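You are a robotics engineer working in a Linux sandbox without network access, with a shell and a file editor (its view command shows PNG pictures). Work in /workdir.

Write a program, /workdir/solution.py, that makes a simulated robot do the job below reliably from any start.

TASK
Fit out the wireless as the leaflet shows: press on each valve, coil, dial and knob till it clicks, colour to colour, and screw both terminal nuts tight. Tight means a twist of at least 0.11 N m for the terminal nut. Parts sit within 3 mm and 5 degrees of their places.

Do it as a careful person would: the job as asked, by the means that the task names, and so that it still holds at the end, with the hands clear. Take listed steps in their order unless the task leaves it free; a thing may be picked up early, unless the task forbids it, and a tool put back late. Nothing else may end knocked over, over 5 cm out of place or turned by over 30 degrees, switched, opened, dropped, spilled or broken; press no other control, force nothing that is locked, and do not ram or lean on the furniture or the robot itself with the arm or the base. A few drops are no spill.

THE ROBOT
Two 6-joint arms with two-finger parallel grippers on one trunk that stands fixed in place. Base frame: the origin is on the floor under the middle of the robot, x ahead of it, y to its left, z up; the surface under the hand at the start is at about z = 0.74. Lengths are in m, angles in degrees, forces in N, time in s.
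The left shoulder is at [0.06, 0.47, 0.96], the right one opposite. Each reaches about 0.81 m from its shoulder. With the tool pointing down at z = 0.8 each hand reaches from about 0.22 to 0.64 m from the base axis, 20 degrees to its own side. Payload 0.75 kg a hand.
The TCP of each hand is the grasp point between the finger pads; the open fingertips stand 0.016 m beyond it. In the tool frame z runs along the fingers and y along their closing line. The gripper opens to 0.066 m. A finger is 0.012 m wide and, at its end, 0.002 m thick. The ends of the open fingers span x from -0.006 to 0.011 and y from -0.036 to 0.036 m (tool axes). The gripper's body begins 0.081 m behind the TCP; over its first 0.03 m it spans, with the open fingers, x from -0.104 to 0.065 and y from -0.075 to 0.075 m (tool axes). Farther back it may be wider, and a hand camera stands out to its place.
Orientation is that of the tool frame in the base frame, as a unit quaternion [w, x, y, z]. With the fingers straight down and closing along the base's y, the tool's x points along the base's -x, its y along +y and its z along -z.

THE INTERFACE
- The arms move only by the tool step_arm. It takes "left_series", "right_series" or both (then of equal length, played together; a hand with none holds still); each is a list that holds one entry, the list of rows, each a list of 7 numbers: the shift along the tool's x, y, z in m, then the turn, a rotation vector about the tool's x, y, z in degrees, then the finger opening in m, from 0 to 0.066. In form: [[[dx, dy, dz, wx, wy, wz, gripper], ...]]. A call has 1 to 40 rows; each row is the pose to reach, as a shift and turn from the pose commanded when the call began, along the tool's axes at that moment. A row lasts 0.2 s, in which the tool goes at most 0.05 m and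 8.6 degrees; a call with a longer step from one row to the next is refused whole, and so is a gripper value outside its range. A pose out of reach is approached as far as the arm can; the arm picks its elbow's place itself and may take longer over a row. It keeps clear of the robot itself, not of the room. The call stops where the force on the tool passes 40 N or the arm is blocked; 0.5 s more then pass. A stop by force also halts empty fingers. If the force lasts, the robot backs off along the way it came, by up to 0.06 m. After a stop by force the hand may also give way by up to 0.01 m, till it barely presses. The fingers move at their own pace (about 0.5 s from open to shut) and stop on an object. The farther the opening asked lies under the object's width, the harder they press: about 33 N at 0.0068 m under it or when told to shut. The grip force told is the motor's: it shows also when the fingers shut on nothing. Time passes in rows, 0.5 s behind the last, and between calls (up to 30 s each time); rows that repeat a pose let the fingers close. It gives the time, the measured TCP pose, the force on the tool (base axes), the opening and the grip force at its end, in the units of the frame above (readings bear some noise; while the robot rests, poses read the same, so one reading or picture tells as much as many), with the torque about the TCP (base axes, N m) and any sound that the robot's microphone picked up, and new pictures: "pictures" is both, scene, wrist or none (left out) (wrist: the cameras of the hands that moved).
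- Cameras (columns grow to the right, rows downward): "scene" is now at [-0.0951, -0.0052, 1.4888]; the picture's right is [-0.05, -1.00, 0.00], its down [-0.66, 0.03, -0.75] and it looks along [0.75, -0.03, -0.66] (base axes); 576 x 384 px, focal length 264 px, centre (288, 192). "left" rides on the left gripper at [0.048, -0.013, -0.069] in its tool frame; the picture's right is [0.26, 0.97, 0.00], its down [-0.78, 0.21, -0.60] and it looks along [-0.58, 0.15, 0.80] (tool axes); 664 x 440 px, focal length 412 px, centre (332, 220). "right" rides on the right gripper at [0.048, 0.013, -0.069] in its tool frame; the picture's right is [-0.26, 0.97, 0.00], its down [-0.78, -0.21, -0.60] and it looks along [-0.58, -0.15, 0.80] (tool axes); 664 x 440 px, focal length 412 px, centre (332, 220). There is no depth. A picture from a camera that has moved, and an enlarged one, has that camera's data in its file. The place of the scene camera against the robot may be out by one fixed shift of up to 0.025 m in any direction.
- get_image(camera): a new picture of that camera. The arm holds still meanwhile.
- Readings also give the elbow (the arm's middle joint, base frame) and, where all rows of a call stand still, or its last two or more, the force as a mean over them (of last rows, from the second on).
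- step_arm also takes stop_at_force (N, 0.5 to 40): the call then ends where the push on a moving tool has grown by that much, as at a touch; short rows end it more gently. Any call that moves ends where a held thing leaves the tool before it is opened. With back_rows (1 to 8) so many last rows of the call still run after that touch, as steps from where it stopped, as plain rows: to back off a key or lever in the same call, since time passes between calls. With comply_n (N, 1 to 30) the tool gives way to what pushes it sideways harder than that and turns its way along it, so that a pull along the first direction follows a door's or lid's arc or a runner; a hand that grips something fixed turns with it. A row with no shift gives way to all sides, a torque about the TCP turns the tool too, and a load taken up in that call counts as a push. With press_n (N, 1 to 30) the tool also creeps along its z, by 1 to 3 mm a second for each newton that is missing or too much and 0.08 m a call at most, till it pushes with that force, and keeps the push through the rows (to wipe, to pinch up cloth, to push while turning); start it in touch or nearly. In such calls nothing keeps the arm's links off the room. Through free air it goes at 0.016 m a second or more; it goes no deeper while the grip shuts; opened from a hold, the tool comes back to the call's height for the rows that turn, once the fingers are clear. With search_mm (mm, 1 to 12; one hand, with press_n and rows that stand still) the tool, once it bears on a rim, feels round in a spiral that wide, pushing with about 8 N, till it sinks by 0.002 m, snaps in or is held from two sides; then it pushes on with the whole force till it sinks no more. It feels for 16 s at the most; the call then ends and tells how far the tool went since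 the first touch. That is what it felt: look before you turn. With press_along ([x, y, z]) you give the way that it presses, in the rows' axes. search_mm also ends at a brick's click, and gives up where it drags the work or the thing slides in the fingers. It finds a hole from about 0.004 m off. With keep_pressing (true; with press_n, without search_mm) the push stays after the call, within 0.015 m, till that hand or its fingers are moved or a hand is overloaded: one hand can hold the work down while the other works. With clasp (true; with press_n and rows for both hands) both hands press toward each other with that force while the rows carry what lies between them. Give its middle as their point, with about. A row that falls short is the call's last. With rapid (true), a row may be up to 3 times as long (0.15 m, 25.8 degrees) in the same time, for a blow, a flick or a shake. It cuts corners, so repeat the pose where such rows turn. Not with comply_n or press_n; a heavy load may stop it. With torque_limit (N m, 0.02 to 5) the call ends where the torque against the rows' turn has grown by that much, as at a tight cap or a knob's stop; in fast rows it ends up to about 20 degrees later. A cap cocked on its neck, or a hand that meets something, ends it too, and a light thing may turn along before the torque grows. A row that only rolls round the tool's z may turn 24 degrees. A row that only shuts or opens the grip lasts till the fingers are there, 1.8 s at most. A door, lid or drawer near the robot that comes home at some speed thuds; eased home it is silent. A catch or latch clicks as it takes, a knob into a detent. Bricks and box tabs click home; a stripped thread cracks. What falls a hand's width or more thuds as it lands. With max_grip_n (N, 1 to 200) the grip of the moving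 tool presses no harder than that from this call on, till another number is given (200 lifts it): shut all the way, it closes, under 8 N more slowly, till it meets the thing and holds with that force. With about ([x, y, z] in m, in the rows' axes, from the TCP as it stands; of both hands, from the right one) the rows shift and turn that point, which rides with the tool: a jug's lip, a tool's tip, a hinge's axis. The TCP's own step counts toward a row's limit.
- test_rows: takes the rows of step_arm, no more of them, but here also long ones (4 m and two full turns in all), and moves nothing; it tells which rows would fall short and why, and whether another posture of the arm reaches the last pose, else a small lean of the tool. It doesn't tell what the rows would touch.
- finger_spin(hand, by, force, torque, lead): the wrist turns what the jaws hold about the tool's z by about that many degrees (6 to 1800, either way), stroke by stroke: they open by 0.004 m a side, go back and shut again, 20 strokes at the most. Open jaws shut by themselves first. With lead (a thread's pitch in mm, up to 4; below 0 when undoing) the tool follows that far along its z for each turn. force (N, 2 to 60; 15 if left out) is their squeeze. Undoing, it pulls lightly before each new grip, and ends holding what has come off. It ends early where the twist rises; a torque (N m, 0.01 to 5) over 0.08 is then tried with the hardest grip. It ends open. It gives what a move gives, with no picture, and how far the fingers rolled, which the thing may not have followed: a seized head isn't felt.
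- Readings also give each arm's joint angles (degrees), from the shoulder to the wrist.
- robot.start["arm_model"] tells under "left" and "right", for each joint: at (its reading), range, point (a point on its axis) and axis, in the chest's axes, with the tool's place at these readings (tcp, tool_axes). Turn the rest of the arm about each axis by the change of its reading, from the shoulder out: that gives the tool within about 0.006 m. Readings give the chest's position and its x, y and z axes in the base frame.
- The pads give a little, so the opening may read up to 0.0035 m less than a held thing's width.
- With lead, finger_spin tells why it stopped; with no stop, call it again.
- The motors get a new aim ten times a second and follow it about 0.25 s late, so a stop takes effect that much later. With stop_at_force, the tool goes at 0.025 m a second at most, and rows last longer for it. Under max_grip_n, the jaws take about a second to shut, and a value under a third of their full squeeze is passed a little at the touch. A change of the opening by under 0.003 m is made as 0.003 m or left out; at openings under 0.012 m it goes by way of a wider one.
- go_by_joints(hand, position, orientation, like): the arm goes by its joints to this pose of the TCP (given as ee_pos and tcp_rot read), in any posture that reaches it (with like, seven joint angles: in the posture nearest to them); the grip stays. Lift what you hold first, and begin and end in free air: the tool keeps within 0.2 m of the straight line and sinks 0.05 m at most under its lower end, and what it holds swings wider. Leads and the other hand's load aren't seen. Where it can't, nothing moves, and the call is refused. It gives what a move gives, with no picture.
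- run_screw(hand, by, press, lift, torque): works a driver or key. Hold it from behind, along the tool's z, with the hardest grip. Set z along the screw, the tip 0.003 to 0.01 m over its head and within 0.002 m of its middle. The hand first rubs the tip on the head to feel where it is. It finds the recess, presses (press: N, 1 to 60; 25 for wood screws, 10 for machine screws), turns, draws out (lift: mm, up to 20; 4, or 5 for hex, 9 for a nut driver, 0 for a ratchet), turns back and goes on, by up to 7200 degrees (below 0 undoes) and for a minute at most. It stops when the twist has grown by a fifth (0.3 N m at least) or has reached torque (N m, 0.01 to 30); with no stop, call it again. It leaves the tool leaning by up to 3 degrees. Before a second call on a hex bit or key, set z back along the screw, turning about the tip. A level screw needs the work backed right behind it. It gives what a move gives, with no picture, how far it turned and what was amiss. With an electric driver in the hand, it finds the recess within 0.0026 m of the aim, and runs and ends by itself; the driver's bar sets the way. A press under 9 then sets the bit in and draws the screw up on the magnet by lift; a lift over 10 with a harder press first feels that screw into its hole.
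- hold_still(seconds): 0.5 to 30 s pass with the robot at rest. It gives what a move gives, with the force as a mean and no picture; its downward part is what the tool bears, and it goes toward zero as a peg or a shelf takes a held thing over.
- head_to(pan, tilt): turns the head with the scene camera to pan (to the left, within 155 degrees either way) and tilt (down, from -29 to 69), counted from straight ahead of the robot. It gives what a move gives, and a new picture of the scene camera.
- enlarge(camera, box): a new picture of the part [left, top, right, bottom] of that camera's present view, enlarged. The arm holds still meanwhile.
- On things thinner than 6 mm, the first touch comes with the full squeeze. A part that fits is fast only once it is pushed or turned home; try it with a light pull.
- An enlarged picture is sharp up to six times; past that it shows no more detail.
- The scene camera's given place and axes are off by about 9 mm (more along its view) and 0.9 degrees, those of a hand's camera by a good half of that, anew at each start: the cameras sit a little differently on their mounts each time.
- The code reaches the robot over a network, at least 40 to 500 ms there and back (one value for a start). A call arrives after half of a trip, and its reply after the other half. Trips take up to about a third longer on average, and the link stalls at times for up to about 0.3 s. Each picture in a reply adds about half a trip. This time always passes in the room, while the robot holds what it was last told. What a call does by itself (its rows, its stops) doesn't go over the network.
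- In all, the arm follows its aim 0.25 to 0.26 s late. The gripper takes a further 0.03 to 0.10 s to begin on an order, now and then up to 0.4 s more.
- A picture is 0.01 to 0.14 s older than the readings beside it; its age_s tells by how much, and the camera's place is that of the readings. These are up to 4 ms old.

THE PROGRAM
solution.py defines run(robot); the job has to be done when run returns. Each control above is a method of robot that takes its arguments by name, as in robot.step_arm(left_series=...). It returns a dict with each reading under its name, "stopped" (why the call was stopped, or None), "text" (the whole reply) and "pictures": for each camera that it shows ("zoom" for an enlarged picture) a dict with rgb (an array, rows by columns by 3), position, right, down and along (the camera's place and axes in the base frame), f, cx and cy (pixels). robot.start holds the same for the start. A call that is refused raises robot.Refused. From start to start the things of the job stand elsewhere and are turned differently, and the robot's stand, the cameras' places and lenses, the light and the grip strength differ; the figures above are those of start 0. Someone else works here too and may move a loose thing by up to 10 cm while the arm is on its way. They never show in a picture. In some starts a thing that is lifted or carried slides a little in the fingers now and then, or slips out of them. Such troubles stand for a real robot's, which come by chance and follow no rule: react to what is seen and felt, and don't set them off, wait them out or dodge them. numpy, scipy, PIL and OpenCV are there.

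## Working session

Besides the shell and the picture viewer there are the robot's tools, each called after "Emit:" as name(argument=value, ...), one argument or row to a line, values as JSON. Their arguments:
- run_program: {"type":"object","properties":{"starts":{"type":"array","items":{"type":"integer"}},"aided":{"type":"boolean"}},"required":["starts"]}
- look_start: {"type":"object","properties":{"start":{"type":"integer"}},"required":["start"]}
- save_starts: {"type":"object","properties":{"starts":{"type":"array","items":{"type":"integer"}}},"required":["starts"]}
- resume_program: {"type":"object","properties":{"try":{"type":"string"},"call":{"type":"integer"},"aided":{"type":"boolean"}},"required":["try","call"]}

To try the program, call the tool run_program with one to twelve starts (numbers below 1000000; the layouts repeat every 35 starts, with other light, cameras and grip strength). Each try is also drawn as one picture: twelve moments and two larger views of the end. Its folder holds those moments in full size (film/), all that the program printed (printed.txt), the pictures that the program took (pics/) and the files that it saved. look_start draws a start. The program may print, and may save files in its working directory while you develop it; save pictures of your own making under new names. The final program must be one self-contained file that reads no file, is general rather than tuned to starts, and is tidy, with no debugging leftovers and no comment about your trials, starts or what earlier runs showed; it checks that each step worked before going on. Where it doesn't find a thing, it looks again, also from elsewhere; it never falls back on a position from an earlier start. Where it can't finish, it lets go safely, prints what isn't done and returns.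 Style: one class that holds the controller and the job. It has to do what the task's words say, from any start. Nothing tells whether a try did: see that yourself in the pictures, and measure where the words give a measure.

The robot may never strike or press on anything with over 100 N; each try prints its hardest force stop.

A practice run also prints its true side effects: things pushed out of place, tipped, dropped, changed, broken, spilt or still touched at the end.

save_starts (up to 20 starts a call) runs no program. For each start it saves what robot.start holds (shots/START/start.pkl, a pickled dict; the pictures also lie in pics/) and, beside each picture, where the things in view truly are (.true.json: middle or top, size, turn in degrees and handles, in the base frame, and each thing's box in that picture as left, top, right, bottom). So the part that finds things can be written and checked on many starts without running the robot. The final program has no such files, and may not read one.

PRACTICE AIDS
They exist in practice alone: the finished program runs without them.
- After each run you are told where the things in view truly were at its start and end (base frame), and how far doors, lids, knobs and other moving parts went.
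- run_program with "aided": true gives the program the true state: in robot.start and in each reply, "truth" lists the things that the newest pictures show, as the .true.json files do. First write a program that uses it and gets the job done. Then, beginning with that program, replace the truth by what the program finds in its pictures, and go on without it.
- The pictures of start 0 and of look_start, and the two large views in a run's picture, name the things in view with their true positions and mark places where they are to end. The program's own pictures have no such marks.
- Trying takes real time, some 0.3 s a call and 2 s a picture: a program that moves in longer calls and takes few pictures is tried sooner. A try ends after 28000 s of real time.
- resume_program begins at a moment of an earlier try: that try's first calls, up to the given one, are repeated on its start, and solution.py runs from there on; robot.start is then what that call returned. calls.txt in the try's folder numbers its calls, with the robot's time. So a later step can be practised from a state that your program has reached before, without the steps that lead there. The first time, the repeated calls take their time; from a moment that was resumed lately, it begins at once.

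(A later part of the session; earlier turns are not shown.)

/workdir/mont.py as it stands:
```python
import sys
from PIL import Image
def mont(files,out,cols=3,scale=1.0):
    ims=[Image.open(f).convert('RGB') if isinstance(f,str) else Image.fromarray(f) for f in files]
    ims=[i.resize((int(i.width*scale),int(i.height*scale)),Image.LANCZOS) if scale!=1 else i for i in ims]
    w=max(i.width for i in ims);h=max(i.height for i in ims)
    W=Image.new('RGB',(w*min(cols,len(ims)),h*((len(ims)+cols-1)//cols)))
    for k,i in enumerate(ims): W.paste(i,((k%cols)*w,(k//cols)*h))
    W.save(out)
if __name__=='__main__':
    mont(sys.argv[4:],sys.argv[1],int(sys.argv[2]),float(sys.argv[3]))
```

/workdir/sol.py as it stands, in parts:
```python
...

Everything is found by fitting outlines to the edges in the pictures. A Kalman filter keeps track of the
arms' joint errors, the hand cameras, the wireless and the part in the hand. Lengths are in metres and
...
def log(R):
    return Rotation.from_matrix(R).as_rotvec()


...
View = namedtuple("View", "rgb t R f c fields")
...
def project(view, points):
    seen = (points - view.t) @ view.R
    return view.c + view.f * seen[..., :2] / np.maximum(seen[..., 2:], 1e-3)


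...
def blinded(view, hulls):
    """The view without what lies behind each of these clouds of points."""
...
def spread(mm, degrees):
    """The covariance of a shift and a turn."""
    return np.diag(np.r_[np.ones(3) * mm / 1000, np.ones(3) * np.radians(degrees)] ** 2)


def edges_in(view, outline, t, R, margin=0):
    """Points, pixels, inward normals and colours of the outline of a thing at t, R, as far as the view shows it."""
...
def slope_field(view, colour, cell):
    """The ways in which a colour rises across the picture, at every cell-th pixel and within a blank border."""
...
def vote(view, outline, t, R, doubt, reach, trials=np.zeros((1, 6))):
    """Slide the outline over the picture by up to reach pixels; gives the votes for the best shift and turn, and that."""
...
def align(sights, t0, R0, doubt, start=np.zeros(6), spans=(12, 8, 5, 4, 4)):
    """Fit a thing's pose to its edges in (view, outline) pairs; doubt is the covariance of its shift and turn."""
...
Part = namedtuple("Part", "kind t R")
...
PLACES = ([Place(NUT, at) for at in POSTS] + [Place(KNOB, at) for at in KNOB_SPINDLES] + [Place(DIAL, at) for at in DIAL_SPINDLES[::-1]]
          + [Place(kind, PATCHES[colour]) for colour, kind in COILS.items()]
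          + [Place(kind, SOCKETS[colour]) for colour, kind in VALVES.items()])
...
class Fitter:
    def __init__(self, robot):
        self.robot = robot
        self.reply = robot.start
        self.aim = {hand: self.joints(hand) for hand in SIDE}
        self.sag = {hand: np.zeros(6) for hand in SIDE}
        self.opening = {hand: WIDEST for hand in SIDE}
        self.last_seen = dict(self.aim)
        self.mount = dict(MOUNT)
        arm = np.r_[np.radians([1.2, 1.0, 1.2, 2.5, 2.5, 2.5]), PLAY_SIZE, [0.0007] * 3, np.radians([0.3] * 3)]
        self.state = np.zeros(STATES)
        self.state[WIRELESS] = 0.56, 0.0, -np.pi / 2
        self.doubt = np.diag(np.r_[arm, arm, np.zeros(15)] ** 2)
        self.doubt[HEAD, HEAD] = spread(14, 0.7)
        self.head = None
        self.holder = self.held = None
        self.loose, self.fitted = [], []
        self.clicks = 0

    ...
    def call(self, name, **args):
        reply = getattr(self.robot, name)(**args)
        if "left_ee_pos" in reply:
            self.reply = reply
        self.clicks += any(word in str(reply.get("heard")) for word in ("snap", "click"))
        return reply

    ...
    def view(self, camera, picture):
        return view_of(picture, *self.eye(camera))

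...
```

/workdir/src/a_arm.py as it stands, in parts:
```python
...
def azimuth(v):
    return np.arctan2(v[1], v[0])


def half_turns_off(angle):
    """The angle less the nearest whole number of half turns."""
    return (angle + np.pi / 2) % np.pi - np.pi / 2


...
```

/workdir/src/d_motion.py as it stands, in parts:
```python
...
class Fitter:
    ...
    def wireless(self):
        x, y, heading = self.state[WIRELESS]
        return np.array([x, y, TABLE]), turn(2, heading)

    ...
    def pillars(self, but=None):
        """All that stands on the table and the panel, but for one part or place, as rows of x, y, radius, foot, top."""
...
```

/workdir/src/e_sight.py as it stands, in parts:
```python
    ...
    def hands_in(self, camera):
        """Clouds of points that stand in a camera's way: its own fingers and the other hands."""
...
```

Emit:
run_program(
  starts=[0,2,3,4,5,6,7,8,9,11,14,33],
  aided=true,
)

```text
start 0: the program ran to its end; ended at 46 s after 29 calls; force stops 0; side effects: none; picture: runs/019_start0/film.png
truly, at the start (base frame, m): valve wireless middle [0.607, -0.024, 0.776], turned -101.0 degrees; red valve middle [0.58, -0.381, 0.784], turned -117.0 degrees; yellow valve middle [0.651, -0.31, 0.784], turned -99.0 degrees; green valve middle [0.545, -0.313, 0.784], turned -96.0 degrees; blue valve middle [0.641, -0.389, 0.784], turned -86.0 degrees; orange coil middle [0.734, 0.227, 0.777], turned -100.0 degrees; purple coil middle [0.65, 0.253, 0.77], turned -106.0 degrees; large brown dial middle [0.545, 0.237, 0.752], turned -60.0 degrees; large brown dial middle [0.568, 0.374, 0.752], turned -85.0 degrees; small cream knob middle [0.362, -0.176, 0.749], turned -101.0 degrees; small cream knob middle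 [0.412, -0.246, 0.749], turned -96.0 degrees; small cream knob middle [0.481, -0.311, 0.749], turned -79.0 degrees; small cream knob middle [0.386, 0.116, 0.749], turned -111.0 degrees; terminal nut middle [0.414, 0.213, 0.748], turned -51.0 degrees; terminal nut middle [0.344, 0.253, 0.748], turned -58.0 degrees
truly, at the end (base frame, m): valve wireless middle [0.607, -0.024, 0.776], turned -101.0 degrees; red valve middle [0.58, -0.381, 0.784], turned -117.0 degrees; yellow valve middle [0.651, -0.31, 0.784], turned -99.0 degrees; green valve middle [0.545, -0.313, 0.784], turned -96.0 degrees; blue valve middle [0.641, -0.389, 0.784], turned -86.0 degrees; orange coil middle [0.734, 0.227, 0.777], turned -100.0 degrees; purple coil middle [0.65, 0.253, 0.77], turned -106.0 degrees; large brown dial middle [0.545, 0.237, 0.752], turned -60.0 degrees; large brown dial middle [0.568, 0.374, 0.752], turned -85.0 degrees; small cream knob middle [0.362, -0.176, 0.749], turned -101.0 degrees; small cream knob middle [0.412, -0.246, 0.749], turned -96.0 degrees; small cream knob middle [0.481, -0.311, 0.749], turned -79.0 degrees; small cream knob middle [0.386, 0.116, 0.749], turned -111.0 degrees; terminal nut middle [0.414, 0.213, 0.748], turned -51.0 degrees; terminal nut middle [0.344, 0.253, 0.748], turned -58.0 degrees
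True True 0.78/598 0.72/468 0.70/318 0.73/492 0.76/421 0.74/473 0.74/372 0.68/512 0.77/473 0.79/598
[ 615.5  -23.2 -101.3] [ 608.1  -25.5 -100.7] [0.607, -0.024, 0.776] -101.0

start 2: the program ran to its end; ended at 47 s after 29 calls; force stops 0; side effects: none; picture: runs/019_start2/film.png
truly, at the start (base frame, m): valve wireless middle [0.513, -0.037, 0.776], turned -104.0 degrees; red valve middle [0.544, -0.372, 0.784], turned -76.0 degrees; yellow valve middle [0.632, -0.304, 0.784], turned -58.0 degrees; green valve middle [0.539, -0.287, 0.784], turned -93.0 degrees; blue valve middle [0.629, -0.383, 0.784], turned -95.0 degrees; orange coil middle [0.641, 0.216, 0.777], turned -119.0 degrees; purple coil middle [0.666, 0.337, 0.77], turned -127.0 degrees; large brown dial middle [0.563, 0.219, 0.752], turned -89.0 degrees; large brown dial middle [0.577, 0.302, 0.752], turned -63.0 degrees; small cream knob middle [0.417, -0.287, 0.749], turned -81.0 degrees; small cream knob middle [0.413, -0.339, 0.749], turned -68.0 degrees; small cream knob middle [0.428, -0.403, 0.749], turned -127.0 degrees; small cream knob middle [0.498, 0.236, 0.749], turned -128.0 degrees; terminal nut middle [0.385, 0.262, 0.748], turned -115.0 degrees; terminal nut middle [0.468, 0.363, 0.748], turned -122.0 degrees
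truly, at the end (base frame, m): valve wireless middle [0.513, -0.037, 0.776], turned -104.0 degrees; red valve middle [0.544, -0.372, 0.784], turned -76.0 degrees; yellow valve middle [0.632, -0.304, 0.784], turned -58.0 degrees; green valve middle [0.539, -0.287, 0.784], turned -93.0 degrees; blue valve middle [0.629, -0.383, 0.784], turned -95.0 degrees; orange coil middle [0.641, 0.216, 0.777], turned -119.0 degrees; purple coil middle [0.666, 0.337, 0.77], turned -127.0 degrees; large brown dial middle [0.563, 0.219, 0.752], turned -89.0 degrees; large brown dial middle [0.577, 0.302, 0.752], turned -63.0 degrees; small cream knob middle [0.417, -0.287, 0.749], turned -81.0 degrees; small cream knob middle [0.413, -0.339, 0.749], turned -68.0 degrees; small cream knob middle [0.428, -0.403, 0.749], turned -127.0 degrees; small cream knob middle [0.498, 0.236, 0.749], turned -128.0 degrees; terminal nut middle [0.385, 0.262, 0.748], turned -115.0 degrees; terminal nut middle [0.468, 0.363, 0.748], turned -122.0 degrees
True True 0.83/600 0.78/466 0.76/323 0.73/495 0.81/449 0.81/476 0.79/388 0.72/503 0.80/489 0.83/600
[ 511.   -20.6 -102.9] [ 512.9  -33.  -103.5] [0.513, -0.037, 0.776] -104.0

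start 3: the program ran to its end; ended at 49 s after 29 calls; force stops 0; side effects: none; picture: runs/019_start3/film.png
truly, at the start (base frame, m): valve wireless middle [0.582, -0.006, 0.776], turned -87.0 degrees; red valve middle [0.589, -0.353, 0.784], turned -89.0 degrees; yellow valve middle [0.652, -0.296, 0.784], turned -105.0 degrees; green valve middle [0.553, -0.288, 0.784], turned -66.0 degrees; blue valve middle [0.571, -0.415, 0.784], turned -91.0 degrees; orange coil middle [0.657, 0.227, 0.777], turned -64.0 degrees; purple coil middle [0.623, 0.325, 0.77], turned -113.0 degrees; large brown dial middle [0.56, 0.243, 0.752], turned -108.0 degrees; large brown dial middle [0.51, 0.371, 0.752], turned -120.0 degrees; small cream knob middle [0.364, -0.176, 0.749], turned -108.0 degrees; small cream knob middle [0.494, -0.292, 0.749], turned -112.0 degrees; small cream knob middle [0.417, -0.398, 0.749], turned -72.0 degrees; small cream knob middle [0.328, 0.106, 0.749], turned -87.0 degrees; terminal nut middle [0.399, 0.217, 0.748], turned -87.0 degrees; terminal nut middle [0.36, 0.265, 0.748], turned -101.0 degrees
truly, at the end (base frame, m): valve wireless middle [0.582, -0.006, 0.776], turned -87.0 degrees; red valve middle [0.589, -0.353, 0.784], turned -89.0 degrees; yellow valve middle [0.652, -0.296, 0.784], turned -105.0 degrees; green valve middle [0.553, -0.288, 0.784], turned -66.0 degrees; blue valve middle [0.571, -0.415, 0.784], turned -91.0 degrees; orange coil middle [0.657, 0.227, 0.777], turned -64.0 degrees; purple coil middle [0.623, 0.325, 0.77], turned -113.0 degrees; large brown dial middle [0.56, 0.243, 0.752], turned -108.0 degrees; large brown dial middle [0.51, 0.371, 0.752], turned -120.0 degrees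; small cream knob middle [0.364, -0.176, 0.749], turned -108.0 degrees; small cream knob middle [0.494, -0.292, 0.749], turned -112.0 degrees; small cream knob middle [0.417, -0.398, 0.749], turned -72.0 degrees; small cream knob middle [0.328, 0.106, 0.749], turned -87.0 degrees; terminal nut middle [0.399, 0.217, 0.748], turned -87.0 degrees; terminal nut middle [0.36, 0.265, 0.748], turned -101.0 degrees
True True 0.78/597 0.72/454 0.71/328 0.70/510 0.79/469 0.77/467 0.73/374 0.73/512 0.79/450 0.78/597
[605.1 -17.7 -87.7] [584.5  -7.6 -87.3] [0.582, -0.006, 0.776] -87.0

start 4: the program ran to its end; ended at 44 s after 29 calls; force stops 0; side effects: none; picture: runs/019_start4/film.png
truly, at the start (base frame, m): valve wireless middle [0.552, -0.029, 0.776], turned -80.0 degrees; red valve middle [0.538, -0.356, 0.784], turned -93.0 degrees; yellow valve middle [0.723, -0.299, 0.784], turned -80.0 degrees; green valve middle [0.567, -0.295, 0.784], turned -75.0 degrees; blue valve middle [0.633, -0.421, 0.784], turned -64.0 degrees; orange coil middle [0.651, 0.223, 0.777], turned -124.0 degrees; purple coil middle [0.72, 0.325, 0.77], turned -58.0 degrees; large brown dial middle [0.538, 0.225, 0.752], turned -86.0 degrees; large brown dial middle [0.581, 0.357, 0.752], turned -90.0 degrees; small cream knob middle [0.37, -0.252, 0.749], turned -76.0 degrees; small cream knob middle [0.421, -0.272, 0.749], turned -59.0 degrees; small cream knob middle [0.392, -0.413, 0.749], turned -124.0 degrees; small cream knob middle [0.383, 0.148, 0.749], turned -103.0 degrees; terminal nut middle [0.474, 0.295, 0.748], turned -90.0 degrees; terminal nut middle [0.337, 0.232, 0.748], turned -95.0 degrees
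truly, at the end (base frame, m): valve wireless middle [0.552, -0.029, 0.776], turned -80.0 degrees; red valve middle [0.538, -0.356, 0.784], turned -93.0 degrees; yellow valve middle [0.723, -0.299, 0.784], turned -80.0 degrees; green valve middle [0.567, -0.295, 0.784], turned -75.0 degrees; blue valve middle [0.633, -0.421, 0.784], turned -64.0 degrees; orange coil middle [0.651, 0.223, 0.777], turned -124.0 degrees; purple coil middle [0.72, 0.325, 0.77], turned -58.0 degrees; large brown dial middle [0.538, 0.225, 0.752], turned -86.0 degrees; large brown dial middle [0.581, 0.357, 0.752], turned -90.0 degrees; small cream knob middle [0.37, -0.252, 0.749], turned -76.0 degrees; small cream knob middle [0.421, -0.272, 0.749], turned -59.0 degrees; small cream knob middle [0.392, -0.413, 0.749], turned -124.0 degrees; small cream knob middle [0.383, 0.148, 0.749], turned -103.0 degrees; terminal nut middle [0.474, 0.295, 0.748], turned -90.0 degrees; terminal nut middle [0.337, 0.232, 0.748], turned -95.0 degrees
True True 0.83/598 0.76/549 0.71/355 0.70/531 0.82/506 0.72/458 0.69/385 0.73/455 0.80/430 0.83/598
[540.  -45.8 -80.7] [558.1 -28.8 -80.1] [0.552, -0.029, 0.776] -80.0

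start 5: the program ran to its end; ended at 51 s after 29 calls; force stops 0; side effects: none; picture: runs/019_start5/film.png
truly, at the start (base frame, m): valve wireless middle [0.521, -0.01, 0.776], turned -78.0 degrees; red valve middle [0.594, -0.354, 0.784], turned -98.0 degrees; yellow valve middle [0.626, -0.257, 0.784], turned -84.0 degrees; green valve middle [0.542, -0.272, 0.784], turned -90.0 degrees; blue valve middle [0.704, -0.357, 0.784], turned -58.0 degrees; orange coil middle [0.683, 0.252, 0.777], turned -121.0 degrees; purple coil middle [0.678, 0.314, 0.77], turned -67.0 degrees; large brown dial middle [0.584, 0.239, 0.752], turned -82.0 degrees; large brown dial middle [0.501, 0.296, 0.752], turned -71.0 degrees; small cream knob middle [0.461, -0.244, 0.749], turned -93.0 degrees; small cream knob middle [0.388, -0.293, 0.749], turned -70.0 degrees; small cream knob middle [0.493, -0.342, 0.749], turned -118.0 degrees; small cream knob middle [0.478, 0.218, 0.749], turned -77.0 degrees; terminal nut middle [0.39, 0.223, 0.748], turned -112.0 degrees; terminal nut middle [0.506, 0.393, 0.748], turned -64.0 degrees
truly, at the end (base frame, m): valve wireless middle [0.521, -0.01, 0.776], turned -78.0 degrees; red valve middle [0.594, -0.354, 0.784], turned -98.0 degrees; yellow valve middle [0.626, -0.257, 0.784], turned -84.0 degrees; green valve middle [0.542, -0.272, 0.784], turned -90.0 degrees; blue valve middle [0.704, -0.357, 0.784], turned -58.0 degrees; orange coil middle [0.683, 0.252, 0.777], turned -121.0 degrees; purple coil middle [0.678, 0.314, 0.77], turned -67.0 degrees; large brown dial middle [0.584, 0.239, 0.752], turned -82.0 degrees; large brown dial middle [0.501, 0.296, 0.752], turned -71.0 degrees; small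 cream knob middle [0.461, -0.244, 0.749], turned -93.0 degrees; small cream knob middle [0.388, -0.293, 0.749], turned -70.0 degrees; small cream knob middle [0.493, -0.342, 0.749], turned -118.0 degrees; small cream knob middle [0.478, 0.218, 0.749], turned -77.0 degrees; terminal nut middle [0.39, 0.223, 0.748], turned -112.0 degrees; terminal nut middle [0.506, 0.393, 0.748], turned -64.0 degrees
True True 0.82/600 0.79/515 0.72/386 0.70/481 0.81/498 0.81/450 0.73/382 0.74/504 0.80/446 0.81/600
[531.9   0.6 -78.5] [521.4 -16.  -78.9] [0.521, -0.01, 0.776] -78.0

start 6: the program ran to its end; ended at 50 s after 29 calls; force stops 0; side effects: none; picture: runs/019_start6/film.png
truly, at the start (base frame, m): valve wireless middle [0.57, -0.022, 0.776], turned -74.0 degrees; red valve middle [0.59, -0.407, 0.784], turned -79.0 degrees; yellow valve middle [0.704, -0.267, 0.784], turned -54.0 degrees; green valve middle [0.569, -0.326, 0.784], turned -107.0 degrees; blue valve middle [0.648, -0.343, 0.784], turned -76.0 degrees; orange coil middle [0.709, 0.248, 0.777], turned -86.0 degrees; purple coil middle [0.619, 0.35, 0.77], turned -89.0 degrees; large brown dial middle [0.537, 0.245, 0.752], turned -73.0 degrees; large brown dial middle [0.489, 0.363, 0.752], turned -107.0 degrees; small cream knob middle [0.369, -0.174, 0.749], turned -95.0 degrees; small cream knob middle [0.512, -0.301, 0.749], turned -97.0 degrees; small cream knob middle [0.42, -0.314, 0.749], turned -129.0 degrees; small cream knob middle [0.433, 0.214, 0.749], turned -98.0 degrees; terminal nut middle [0.347, 0.21, 0.748], turned -91.0 degrees; terminal nut middle [0.33, 0.322, 0.748], turned -84.0 degrees
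truly, at the end (base frame, m): valve wireless middle [0.57, -0.022, 0.776], turned -74.0 degrees; red valve middle [0.59, -0.407, 0.784], turned -79.0 degrees; yellow valve middle [0.704, -0.267, 0.784], turned -54.0 degrees; green valve middle [0.569, -0.326, 0.784], turned -107.0 degrees; blue valve middle [0.648, -0.343, 0.784], turned -76.0 degrees; orange coil middle [0.709, 0.248, 0.777], turned -86.0 degrees; purple coil middle [0.619, 0.35, 0.77], turned -89.0 degrees; large brown dial middle [0.537, 0.245, 0.752], turned -73.0 degrees; large brown dial middle [0.489, 0.363, 0.752], turned -107.0 degrees; small cream knob middle [0.369, -0.174, 0.749], turned -95.0 degrees; small cream knob middle [0.512, -0.301, 0.749], turned -97.0 degrees; small cream knob middle [0.42, -0.314, 0.749], turned -129.0 degrees; small cream knob middle [0.433, 0.214, 0.749], turned -98.0 degrees; terminal nut middle [0.347, 0.21, 0.748], turned -91.0 degrees; terminal nut middle [0.33, 0.322, 0.748], turned -84.0 degrees
True True 0.82/617 0.77/524 0.72/409 0.71/490 0.82/512 0.75/453 0.68/385 0.72/452 0.81/415 0.82/618
[575.4 -25.4 -73.7] [576.9 -21.7 -73.6] [0.57, -0.022, 0.776] -74.0

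start 7: the program ran to its end; ended at 41 s after 29 calls; force stops 0; side effects: none; picture: runs/019_start7/film.png
truly, at the start (base frame, m): valve wireless middle [0.593, -0.031, 0.776], turned -78.0 degrees; red valve middle [0.57, -0.41, 0.784], turned -108.0 degrees; yellow valve middle [0.657, -0.313, 0.784], turned -97.0 degrees; green valve middle [0.585, -0.304, 0.784], turned -119.0 degrees; blue valve middle [0.772, -0.367, 0.784], turned -101.0 degrees; orange coil middle [0.706, 0.232, 0.777], turned -52.0 degrees; purple coil middle [0.622, 0.276, 0.77], turned -84.0 degrees; large brown dial middle [0.554, 0.222, 0.752], turned -95.0 degrees; large brown dial middle [0.611, 0.354, 0.752], turned -94.0 degrees; small cream knob middle [0.411, -0.277, 0.749], turned -112.0 degrees; small cream knob middle [0.506, -0.283, 0.749], turned -99.0 degrees; small cream knob middle [0.501, -0.379, 0.749], turned -52.0 degrees; small cream knob middle [0.396, 0.203, 0.749], turned -125.0 degrees; terminal nut middle [0.4, 0.303, 0.748], turned -60.0 degrees; terminal nut middle [0.444, 0.372, 0.748], turned -90.0 degrees
truly, at the end (base frame, m): valve wireless middle [0.593, -0.031, 0.776], turned -78.0 degrees; red valve middle [0.57, -0.41, 0.784], turned -108.0 degrees; yellow valve middle [0.657, -0.313, 0.784], turned -97.0 degrees; green valve middle [0.585, -0.304, 0.784], turned -119.0 degrees; blue valve middle [0.772, -0.367, 0.784], turned -101.0 degrees; orange coil middle [0.706, 0.232, 0.777], turned -52.0 degrees; purple coil middle [0.622, 0.276, 0.77], turned -84.0 degrees; large brown dial middle [0.554, 0.222, 0.752], turned -95.0 degrees; large brown dial middle [0.611, 0.354, 0.752], turned -94.0 degrees; small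 cream knob middle [0.411, -0.277, 0.749], turned -112.0 degrees; small cream knob middle [0.506, -0.283, 0.749], turned -99.0 degrees; small cream knob middle [0.501, -0.379, 0.749], turned -52.0 degrees; small cream knob middle [0.396, 0.203, 0.749], turned -125.0 degrees; terminal nut middle [0.4, 0.303, 0.748], turned -60.0 degrees; terminal nut middle [0.444, 0.372, 0.748], turned -90.0 degrees
True True 0.78/598 0.73/500 0.67/343 0.68/475 0.79/493 0.69/458 0.65/398 0.69/499 0.76/429 0.78/598
[594.8 -28.7 -78. ] [590.4 -29.9 -78. ] [0.593, -0.031, 0.776] -78.0

start 8: the program ran to its end; ended at 50 s after 29 calls; force stops 0; side effects: none; picture: runs/019_start8/film.png
truly, at the start (base frame, m): valve wireless middle [0.564, 0.0, 0.776], turned -93.0 degrees; red valve middle [0.555, -0.346, 0.784], turned -107.0 degrees; yellow valve middle [0.658, -0.318, 0.784], turned -91.0 degrees; green valve middle [0.542, -0.246, 0.784], turned -88.0 degrees; blue valve middle [0.566, -0.42, 0.784], turned -114.0 degrees; orange coil middle [0.699, 0.25, 0.777], turned -125.0 degrees; purple coil middle [0.623, 0.331, 0.77], turned -70.0 degrees; large brown dial middle [0.594, 0.248, 0.752], turned -98.0 degrees; large brown dial middle [0.484, 0.283, 0.752], turned -93.0 degrees; small cream knob middle [0.446, -0.247, 0.749], turned -89.0 degrees; small cream knob middle [0.41, -0.301, 0.749], turned -124.0 degrees; small cream knob middle [0.475, -0.442, 0.749], turned -103.0 degrees; small cream knob middle [0.384, 0.135, 0.749], turned -85.0 degrees; terminal nut middle [0.357, 0.263, 0.748], turned -122.0 degrees; terminal nut middle [0.47, 0.347, 0.748], turned -55.0 degrees
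truly, at the end (base frame, m): valve wireless middle [0.564, 0.0, 0.776], turned -93.0 degrees; red valve middle [0.555, -0.346, 0.784], turned -107.0 degrees; yellow valve middle [0.658, -0.318, 0.784], turned -91.0 degrees; green valve middle [0.542, -0.246, 0.784], turned -88.0 degrees; blue valve middle [0.566, -0.42, 0.784], turned -114.0 degrees; orange coil middle [0.699, 0.25, 0.777], turned -125.0 degrees; purple coil middle [0.623, 0.331, 0.77], turned -70.0 degrees; large brown dial middle [0.594, 0.248, 0.752], turned -98.0 degrees; large brown dial middle [0.484, 0.283, 0.752], turned -93.0 degrees; small cream knob middle [0.446, -0.247, 0.749], turned -89.0 degrees; small cream knob middle [0.41, -0.301, 0.749], turned -124.0 degrees; small cream knob middle [0.475, -0.442, 0.749], turned -103.0 degrees; small cream knob middle [0.384, 0.135, 0.749], turned -85.0 degrees; terminal nut middle [0.357, 0.263, 0.748], turned -122.0 degrees; terminal nut middle [0.47, 0.347, 0.748], turned -55.0 degrees
True True 0.80/598 0.75/455 0.70/333 0.73/501 0.81/470 0.75/469 0.72/378 0.71/517 0.76/472 0.80/598
[562.1 -17.1 -93.9] [565.5  -3.  -93. ] [0.564, 0.0, 0.776] -93.0

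start 9: the program ran to its end; ended at 45 s after 29 calls; force stops 0; side effects: none; picture: runs/019_start9/film.png
truly, at the start (base frame, m): valve wireless middle [0.559, -0.027, 0.776], turned -110.0 degrees; red valve middle [0.581, -0.404, 0.784], turned -61.0 degrees; yellow valve middle [0.693, -0.293, 0.784], turned -105.0 degrees; green valve middle [0.573, -0.321, 0.784], turned -57.0 degrees; blue valve middle [0.699, -0.411, 0.784], turned -110.0 degrees; orange coil middle [0.716, 0.224, 0.777], turned -80.0 degrees; purple coil middle [0.62, 0.243, 0.77], turned -113.0 degrees; large brown dial middle [0.543, 0.226, 0.752], turned -84.0 degrees; large brown dial middle [0.615, 0.362, 0.752], turned -96.0 degrees; small cream knob middle [0.41, -0.287, 0.749], turned -80.0 degrees; small cream knob middle [0.504, -0.313, 0.749], turned -85.0 degrees; small cream knob middle [0.391, -0.352, 0.749], turned -113.0 degrees; small cream knob middle [0.361, 0.155, 0.749], turned -99.0 degrees; terminal nut middle [0.382, 0.216, 0.748], turned -107.0 degrees; terminal nut middle [0.491, 0.318, 0.748], turned -99.0 degrees
truly, at the end (base frame, m): valve wireless middle [0.559, -0.027, 0.776], turned -110.0 degrees; red valve middle [0.581, -0.404, 0.784], turned -61.0 degrees; yellow valve middle [0.693, -0.293, 0.784], turned -105.0 degrees; green valve middle [0.573, -0.321, 0.784], turned -57.0 degrees; blue valve middle [0.699, -0.411, 0.784], turned -110.0 degrees; orange coil middle [0.716, 0.224, 0.777], turned -80.0 degrees; purple coil middle [0.62, 0.243, 0.77], turned -113.0 degrees; large brown dial middle [0.543, 0.226, 0.752], turned -84.0 degrees; large brown dial middle [0.615, 0.362, 0.752], turned -96.0 degrees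; small cream knob middle [0.41, -0.287, 0.749], turned -80.0 degrees; small cream knob middle [0.504, -0.313, 0.749], turned -85.0 degrees; small cream knob middle [0.391, -0.352, 0.749], turned -113.0 degrees; small cream knob middle [0.361, 0.155, 0.749], turned -99.0 degrees; terminal nut middle [0.382, 0.216, 0.748], turned -107.0 degrees; terminal nut middle [0.491, 0.318, 0.748], turned -99.0 degrees
True True 0.75/617 0.74/433 0.70/315 0.72/450 0.78/405 0.70/490 0.69/394 0.63/518 0.74/492 0.76/618
[ 564.4  -31.6 -111. ] [ 554.7  -26.8 -110.3] [0.559, -0.027, 0.776] -110.0

start 11: the program ran to its end; ended at 48 s after 29 calls; force stops 0; side effects: none; picture: runs/019_start11/film.png
truly, at the start (base frame, m): valve wireless middle [0.563, -0.037, 0.776], turned -105.0 degrees; red valve middle [0.57, -0.413, 0.784], turned -99.0 degrees; yellow valve middle [0.728, -0.286, 0.784], turned -87.0 degrees; green valve middle [0.548, -0.294, 0.784], turned -96.0 degrees; blue valve middle [0.756, -0.355, 0.784], turned -73.0 degrees; orange coil middle [0.636, 0.235, 0.777], turned -86.0 degrees; purple coil middle [0.728, 0.29, 0.77], turned -90.0 degrees; large brown dial middle [0.554, 0.238, 0.752], turned -98.0 degrees; large brown dial middle [0.61, 0.357, 0.752], turned -102.0 degrees; small cream knob middle [0.462, -0.277, 0.749], turned -110.0 degrees; small cream knob middle [0.395, -0.27, 0.749], turned -99.0 degrees; small cream knob middle [0.492, -0.326, 0.749], turned -114.0 degrees; small cream knob middle [0.49, 0.253, 0.749], turned -107.0 degrees; terminal nut middle [0.41, 0.279, 0.748], turned -112.0 degrees; terminal nut middle [0.342, 0.211, 0.748], turned -128.0 degrees
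truly, at the end (base frame, m): valve wireless middle [0.563, -0.037, 0.776], turned -105.0 degrees; red valve middle [0.57, -0.413, 0.784], turned -99.0 degrees; yellow valve middle [0.728, -0.286, 0.784], turned -87.0 degrees; green valve middle [0.548, -0.294, 0.784], turned -96.0 degrees; blue valve middle [0.756, -0.355, 0.784], turned -73.0 degrees; orange coil middle [0.636, 0.235, 0.777], turned -86.0 degrees; purple coil middle [0.728, 0.29, 0.77], turned -90.0 degrees; large brown dial middle [0.554, 0.238, 0.752], turned -98.0 degrees; large brown dial middle [0.61, 0.357, 0.752], turned -102.0 degrees; small cream knob middle [0.462, -0.277, 0.749], turned -110.0 degrees; small cream knob middle [0.395, -0.27, 0.749], turned -99.0 degrees; small cream knob middle [0.492, -0.326, 0.749], turned -114.0 degrees; small cream knob middle [0.49, 0.253, 0.749], turned -107.0 degrees; terminal nut middle [0.41, 0.279, 0.748], turned -112.0 degrees; terminal nut middle [0.342, 0.211, 0.748], turned -128.0 degrees
True True 0.82/597 0.77/445 0.73/314 0.73/497 0.78/438 0.78/492 0.73/379 0.68/502 0.77/483 0.82/597
[ 559.8  -25.9 -104.9] [ 563.1  -42.9 -105.9] [0.563, -0.037, 0.776] -105.0

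start 14: the program ran to its end; ended at 53 s after 29 calls; force stops 0; side effects: none; picture: runs/019_start14/film.png
truly, at the start (base frame, m): valve wireless middle [0.592, -0.044, 0.776], turned -81.0 degrees; red valve middle [0.589, -0.336, 0.784], turned -88.0 degrees; yellow valve middle [0.687, -0.311, 0.784], turned -74.0 degrees; green valve middle [0.61, -0.278, 0.784], turned -87.0 degrees; blue valve middle [0.64, -0.397, 0.784], turned -74.0 degrees; orange coil middle [0.689, 0.226, 0.777], turned -62.0 degrees; purple coil middle [0.645, 0.364, 0.77], turned -122.0 degrees; large brown dial middle [0.562, 0.221, 0.752], turned -69.0 degrees; large brown dial middle [0.551, 0.318, 0.752], turned -110.0 degrees; small cream knob middle [0.552, -0.274, 0.749], turned -107.0 degrees; small cream knob middle [0.579, -0.39, 0.749], turned -57.0 degrees; small cream knob middle [0.476, -0.347, 0.749], turned -109.0 degrees; small cream knob middle [0.486, 0.242, 0.749], turned -96.0 degrees; terminal nut middle [0.349, 0.211, 0.748], turned -54.0 degrees; terminal nut middle [0.505, 0.394, 0.748], turned -84.0 degrees
truly, at the end (base frame, m): valve wireless middle [0.592, -0.044, 0.776], turned -81.0 degrees; red valve middle [0.589, -0.336, 0.784], turned -88.0 degrees; yellow valve middle [0.687, -0.311, 0.784], turned -74.0 degrees; green valve middle [0.61, -0.278, 0.784], turned -87.0 degrees; blue valve middle [0.64, -0.397, 0.784], turned -74.0 degrees; orange coil middle [0.689, 0.226, 0.777], turned -62.0 degrees; purple coil middle [0.645, 0.364, 0.77], turned -122.0 degrees; large brown dial middle [0.562, 0.221, 0.752], turned -69.0 degrees; large brown dial middle [0.551, 0.318, 0.752], turned -110.0 degrees;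 small cream knob middle [0.552, -0.274, 0.749], turned -107.0 degrees; small cream knob middle [0.579, -0.39, 0.749], turned -57.0 degrees; small cream knob middle [0.476, -0.347, 0.749], turned -109.0 degrees; small cream knob middle [0.486, 0.242, 0.749], turned -96.0 degrees; terminal nut middle [0.349, 0.211, 0.748], turned -54.0 degrees; terminal nut middle [0.505, 0.394, 0.748], turned -84.0 degrees
True True 0.78/599 0.72/468 0.71/361 0.70/497 0.76/480 0.74/470 0.69/386 0.74/462 0.75/437 0.76/599
[595.  -35.4 -81.2] [595.2 -39.4 -80.7] [0.592, -0.044, 0.776] -81.0

start 33: the program ran to its end; ended at 53 s after 29 calls; force stops 0; side effects: none; picture: runs/019_start33/film.png
truly, at the start (base frame, m): valve wireless middle [0.592, -0.042, 0.776], turned -73.0 degrees; red valve middle [0.586, -0.417, 0.784], turned -128.0 degrees; yellow valve middle [0.627, -0.312, 0.784], turned -83.0 degrees; green valve middle [0.542, -0.283, 0.784], turned -96.0 degrees; blue valve middle [0.718, -0.299, 0.784], turned -89.0 degrees; orange coil middle [0.672, 0.226, 0.777], turned -73.0 degrees; purple coil middle [0.673, 0.33, 0.77], turned -112.0 degrees; large brown dial middle [0.533, 0.238, 0.752], turned -101.0 degrees; large brown dial middle [0.454, 0.332, 0.752], turned -64.0 degrees; small cream knob middle [0.447, -0.29, 0.749], turned -110.0 degrees; small cream knob middle [0.567, -0.339, 0.749], turned -88.0 degrees; small cream knob middle [0.436, -0.384, 0.749], turned -99.0 degrees; small cream knob middle [0.398, 0.16, 0.749], turned -82.0 degrees; terminal nut middle [0.352, 0.219, 0.748], turned -78.0 degrees; terminal nut middle [0.338, 0.304, 0.748], turned -57.0 degrees
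truly, at the end (base frame, m): valve wireless middle [0.592, -0.042, 0.776], turned -73.0 degrees; red valve middle [0.586, -0.417, 0.784], turned -128.0 degrees; yellow valve middle [0.627, -0.312, 0.784], turned -83.0 degrees; green valve middle [0.542, -0.283, 0.784], turned -96.0 degrees; blue valve middle [0.718, -0.299, 0.784], turned -89.0 degrees; orange coil middle [0.672, 0.226, 0.777], turned -73.0 degrees; purple coil middle [0.673, 0.33, 0.77], turned -112.0 degrees; large brown dial middle [0.533, 0.238, 0.752], turned -101.0 degrees; large brown dial middle [0.454, 0.332, 0.752], turned -64.0 degrees; small cream knob middle [0.447, -0.29, 0.749], turned -110.0 degrees; small cream knob middle [0.567, -0.339, 0.749], turned -88.0 degrees; small cream knob middle [0.436, -0.384, 0.749], turned -99.0 degrees; small cream knob middle [0.398, 0.16, 0.749], turned -82.0 degrees; terminal nut middle [0.352, 0.219, 0.748], turned -78.0 degrees; terminal nut middle [0.338, 0.304, 0.748], turned -57.0 degrees
True True 0.75/617 0.75/500 0.71/388 0.69/469 0.79/495 0.73/475 0.66/394 0.71/431 0.77/411 0.77/617
[593.6 -24.6 -72.7] [590.2 -40.  -73.2] [0.592, -0.042, 0.776] -73.0
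```

```bash
cd /workdir
cat > off.py <<'E'
import pickle,glob,cv2,time
from sol import *
import sol
from mont import mont
np.set_printoptions(precision=1,suppress=True,linewidth=200)
KINDS={p.kind.name:p.kind for p in PLACES}
_c={}
def load(run,start):
    if (run,start) not in _c:
        _c.clear(); _c[run,start]=pickle.load(open(glob.glob(f'/workdir/runs/{run:03d}_start{start}*/log.pkl')[0],'rb'))
    return _c[run,start]
def pic(e):
    (c,p),=list(e['cams'].items())[:1]
    return dict(p,rgb=cv2.imdecode(p['rgb'],1))
def cam(e): return e['args'].get('camera') or list(e['cams'])[0]
class R0: pass
def restore(run,start,n,when='before'):
    L=load(run,start); r=R0()
    r.start=dict([e for e in L[:n] if 'left_ee_pos' in e][-1],pictures=pickle.load(open(f'/workdir/shots/{start%35}/start.pkl','rb'))['pictures'])
    f=Fitter(r); s=L[n-1][when]
    for k in ('state','doubt','mount','aim','sag','opening','last_seen','holder'): setattr(f,k,pickle.loads(pickle.dumps(s[k])))
    P=lambda p:Part(KINDS[p[0]],*p[1:])
    f.held=s['held'] and P(s['held']); f.loose=[P(p) for p in s['loose']]; f.fitted=[PLACES[i] for i in s['fitted']]
    if s.get('head'): f.head=View(None,*s['head'],0,0,{})
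    return f
def truth(run,start,n=10**6):
    T={}
    for e in load(run,start)[:n]:
        if e.get('truth'): T=e['truth']
    return T
def kind_of(t):
    for k in KINDS:
        if k in t['name']: return KINDS[k]
def draw(view,outline,t,R,s=1,crop=None,col=(0,255,255),im=None):
    if im is None: im=cv2.resize((255*(np.nan_to_num(view.rgb).clip(0,255)/255)**0.75).astype(np.uint8),None,fx=s,fy=s,interpolation=cv2.INTER_CUBIC)
    px=edges_in(view,outline,t,R)[1]
    for u in px: cv2.circle(im,tuple(int(a) for a in np.round(((u+.5)*s-.5)*8)),7,col,-1,cv2.LINE_AA,3)
    if crop:
        c=(project(view,t) if not len(px) else (px.min(0)+px.max(0))/2)*s; im=cv2.getRectSubPix(im,(crop,crop),(float(round(c[0])),float(round(c[1]))))
    return im
E
python3 - <<'E'
from off import *
ims=[]
for st in (2,3,4,5,6,7,8,9,11,14,33,0):
    L=load(19,st); ims.append(pic(L[-2 if st%2 else -1])['rgb'])
mont(ims,'v/a.png',3,0.85)
E
```

```text
(no output)
```

View /workdir/v/a.png

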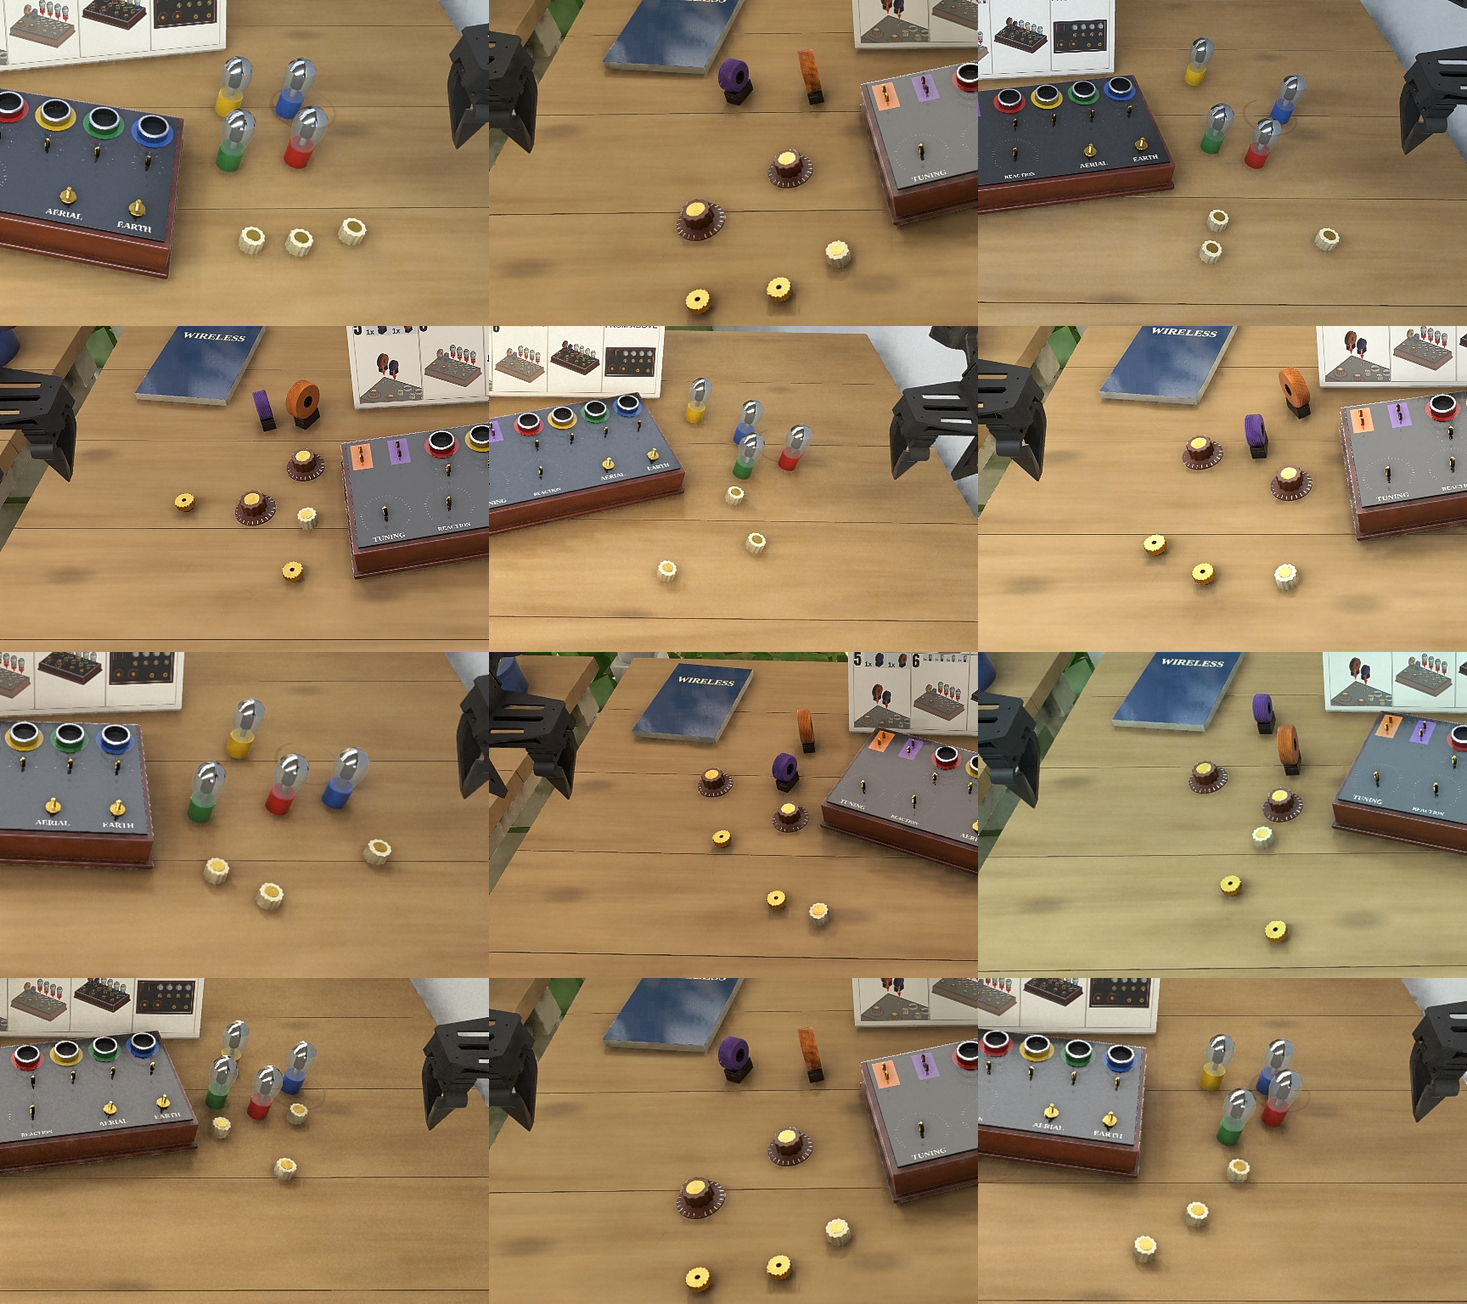

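```bash
cd /workdir && cat > t2.py <<'E'
from off import *
import sys
def on_table(view,pixel,h):
    ray=view.R@np.r_[(pixel-view.c)/view.f,1]
    return view.t+ray*(TABLE+h-view.t[2])/ray[2]-h*UP
def cands(f,view,kind):
    W,Rw=f.wireless()
    busy=cv2.blur((np.linalg.norm(slope_field(view,ANY,2),axis=2)[100:-100,100:-100]**4).astype(np.float32),(24,24))
    out=[]
    H,Wd=view.rgb.shape[:2]
    for v in range(16,H,32):
      for u in range(16,Wd,32):
        if busy[v//2,u//2]<0.004: continue
        t=on_table(view,np.array([u,v]),kind.pillars[0][2]/2500)
        if not(0.24<t[0]<0.84 and abs(t[1])<0.58) or (np.abs((t-W)@Rw)[:2]<[0.17,0.095]).all(): continue
        trials=np.outer(np.radians(np.arange(0,180,20)) if kind.flat else [0],ROLL)
        n,x=vote(view,kind.outline,t,np.eye(3),spread([30,30,0.1],0.01),18,trials)
        out.append((n,t+x[:3],exp(x[3:])))
    out.sort(key=lambda c:-c[0]); res=[]
    for n,t,R in out:
        if any(np.linalg.norm(t-r[2])<0.012 for r in res): continue
        fit=align([(view,kind.outline)],t,R,spread([3,3,0.5],[0.3,0.3,10*kind.flat+0.01]),spans=(4,3,3))
        res.append((n,fit.agree,fit.t,fit.R,fit.count))
        if len(res)>=7: break
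    return res
if __name__=='__main__':
  S={}
  for st in (0,2,3,4,5,6,7,8,9,11,14,33):
    L=load(19,st); T=[t for t in truth(19,st) if kind_of(t)]
    t0=time.time()
    for e in L[-2:]:
        f=restore(19,st,e['n']); view=blinded(f.view('scene',pic(e)),f.hands_in('scene'))
        for name,kind in KINDS.items():
            for n,a,t,R,c in cands(f,view,kind):
                d=[(np.linalg.norm(t[:2]-x['centre'][:2]),kind_of(x).name,x) for x in T]; d.sort(key=lambda z:(z[0]))
                lab='TRUE' if d[0][0]<0.015 and d[0][1]==name else (d[0][1] if d[0][0]<0.04 else 'none')
                S.setdefault(name,[]).append((lab,n/max(c,1),a,st,d[0][0],np.degrees(half_turns_off(azimuth(R[:,0])-np.radians(d[0][2]['yaw']))),t,R,e['n']))
    print(st,round(time.time()-t0,1),end='; ')
  pickle.dump(S,open('S.pkl','wb'))
  for name,r in S.items():
    tr=[x for x in r if x[0]=='TRUE']; fa=sorted([x for x in r if x[0]!='TRUE'],key=lambda x:-x[1])
    print('\n',name,len(tr),'vote',np.sort([x[1] for x in tr])[[0,1,2,len(tr)//2]]*100,'agree',np.sort([x[2] for x in tr])[[0,1,2,len(tr)//2]]*100,'err',max(x[4] for x in tr).round(3), np.round([x[5] for x in tr]) if 'coil' in name else '')
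    print('    false',[(x[0][:8],int(x[1]*100),int(x[2]*100)) for x in fa[:6]])
E
python3 t2.py
```

```text
0 9.6; 2 10.3; 3 9.2; 4 9.7; 5 8.8; 6 9.9; 7 9.1; 8 9.6; 9 9.3; 11 9.4; 14 9.1; 33 9.2; 
 terminal nut 24 vote [27.9 31.  31.9 47.7] agree [74.4 75.8 76.9 78.4] err 0.007 
    false [('none', 47, 48), ('knob', 46, 48), ('none', 45, 50), ('none', 45, 50), ('none', 45, 47), ('none', 44, 49)]

 knob 48 vote [34.6 36.5 38.3 45.8] agree [71.9 73.  73.3 78.3] err 0.007 
    false [('dial', 49, 68), ('dial', 48, 59), ('dial', 46, 58), ('dial', 46, 59), ('dial', 46, 59), ('dial', 45, 52)]

 dial 24 vote [32.  33.8 33.9 40.1] agree [68.4 70.5 70.7 74.4] err 0.008 
    false [('none', 34, 45), ('none', 30, 43), ('none', 29, 51), ('none', 29, 37), ('none', 29, 54), ('none', 29, 46)]

 purple coil 15 vote [19.  22.7 25.5 38.3] agree [51.5 73.1 74.4 80.9] err 0.009 [ 1.  2.  3.  1. -0.  1. -0. -0. -1.  6.  2. -1. -0.  3.  3.]
    false [('none', 32, 45), ('none', 32, 45), ('none', 31, 48), ('none', 31, 38), ('none', 31, 38), ('none', 31, 44)]

 orange coil 14 vote [13.6 19.4 25.5 31.8] agree [25.  43.7 61.7 72.1] err 0.011 [ 0.  2. 68. -1.  2.  2.  6. -0.  3.  2. -0.  8.  1. -1.]
    false [('none', 42, 44), ('none', 40, 52), ('none', 35, 67), ('none', 35, 44), ('none', 35, 44), ('none', 35, 47)]

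 red valve 12 vote [22.  23.7 23.8 27.7] agree [74.2 74.2 74.4 77.4] err 0.009 
    false [('none', 36, 53), ('none', 35, 56), ('none', 34, 53), ('none', 32, 33), ('none', 30, 52), ('none', 30, 47)]

 yellow valve 13 vote [16.  17.2 21.8 26.1] agree [47.9 62.6 62.6 77.1] err 0.013 
    false [('none', 35, 53), ('none', 32, 53), ('none', 32, 56), ('none', 29, 33), ('none', 29, 47), ('none', 28, 52)]

 green valve 14 vote [13.2 14.4 25.5 27.8] agree [45.8 71.5 74.6 77.1] err 0.012 
    false [('none', 20, 32), ('none', 20, 32), ('none', 18, 32), ('none', 17, 17), ('none', 17, 17), ('none', 16, 33)]

 blue valve 15 vote [20.8 21.6 23.1 41.3] agree [40.9 49.2 51.8 76.1] err 0.013 
    false [('green va', 30, 78), ('purple c', 29, 51), ('green va', 29, 77), ('purple c', 29, 45), ('purple c', 28, 46), ('purple c', 28, 48)]
```

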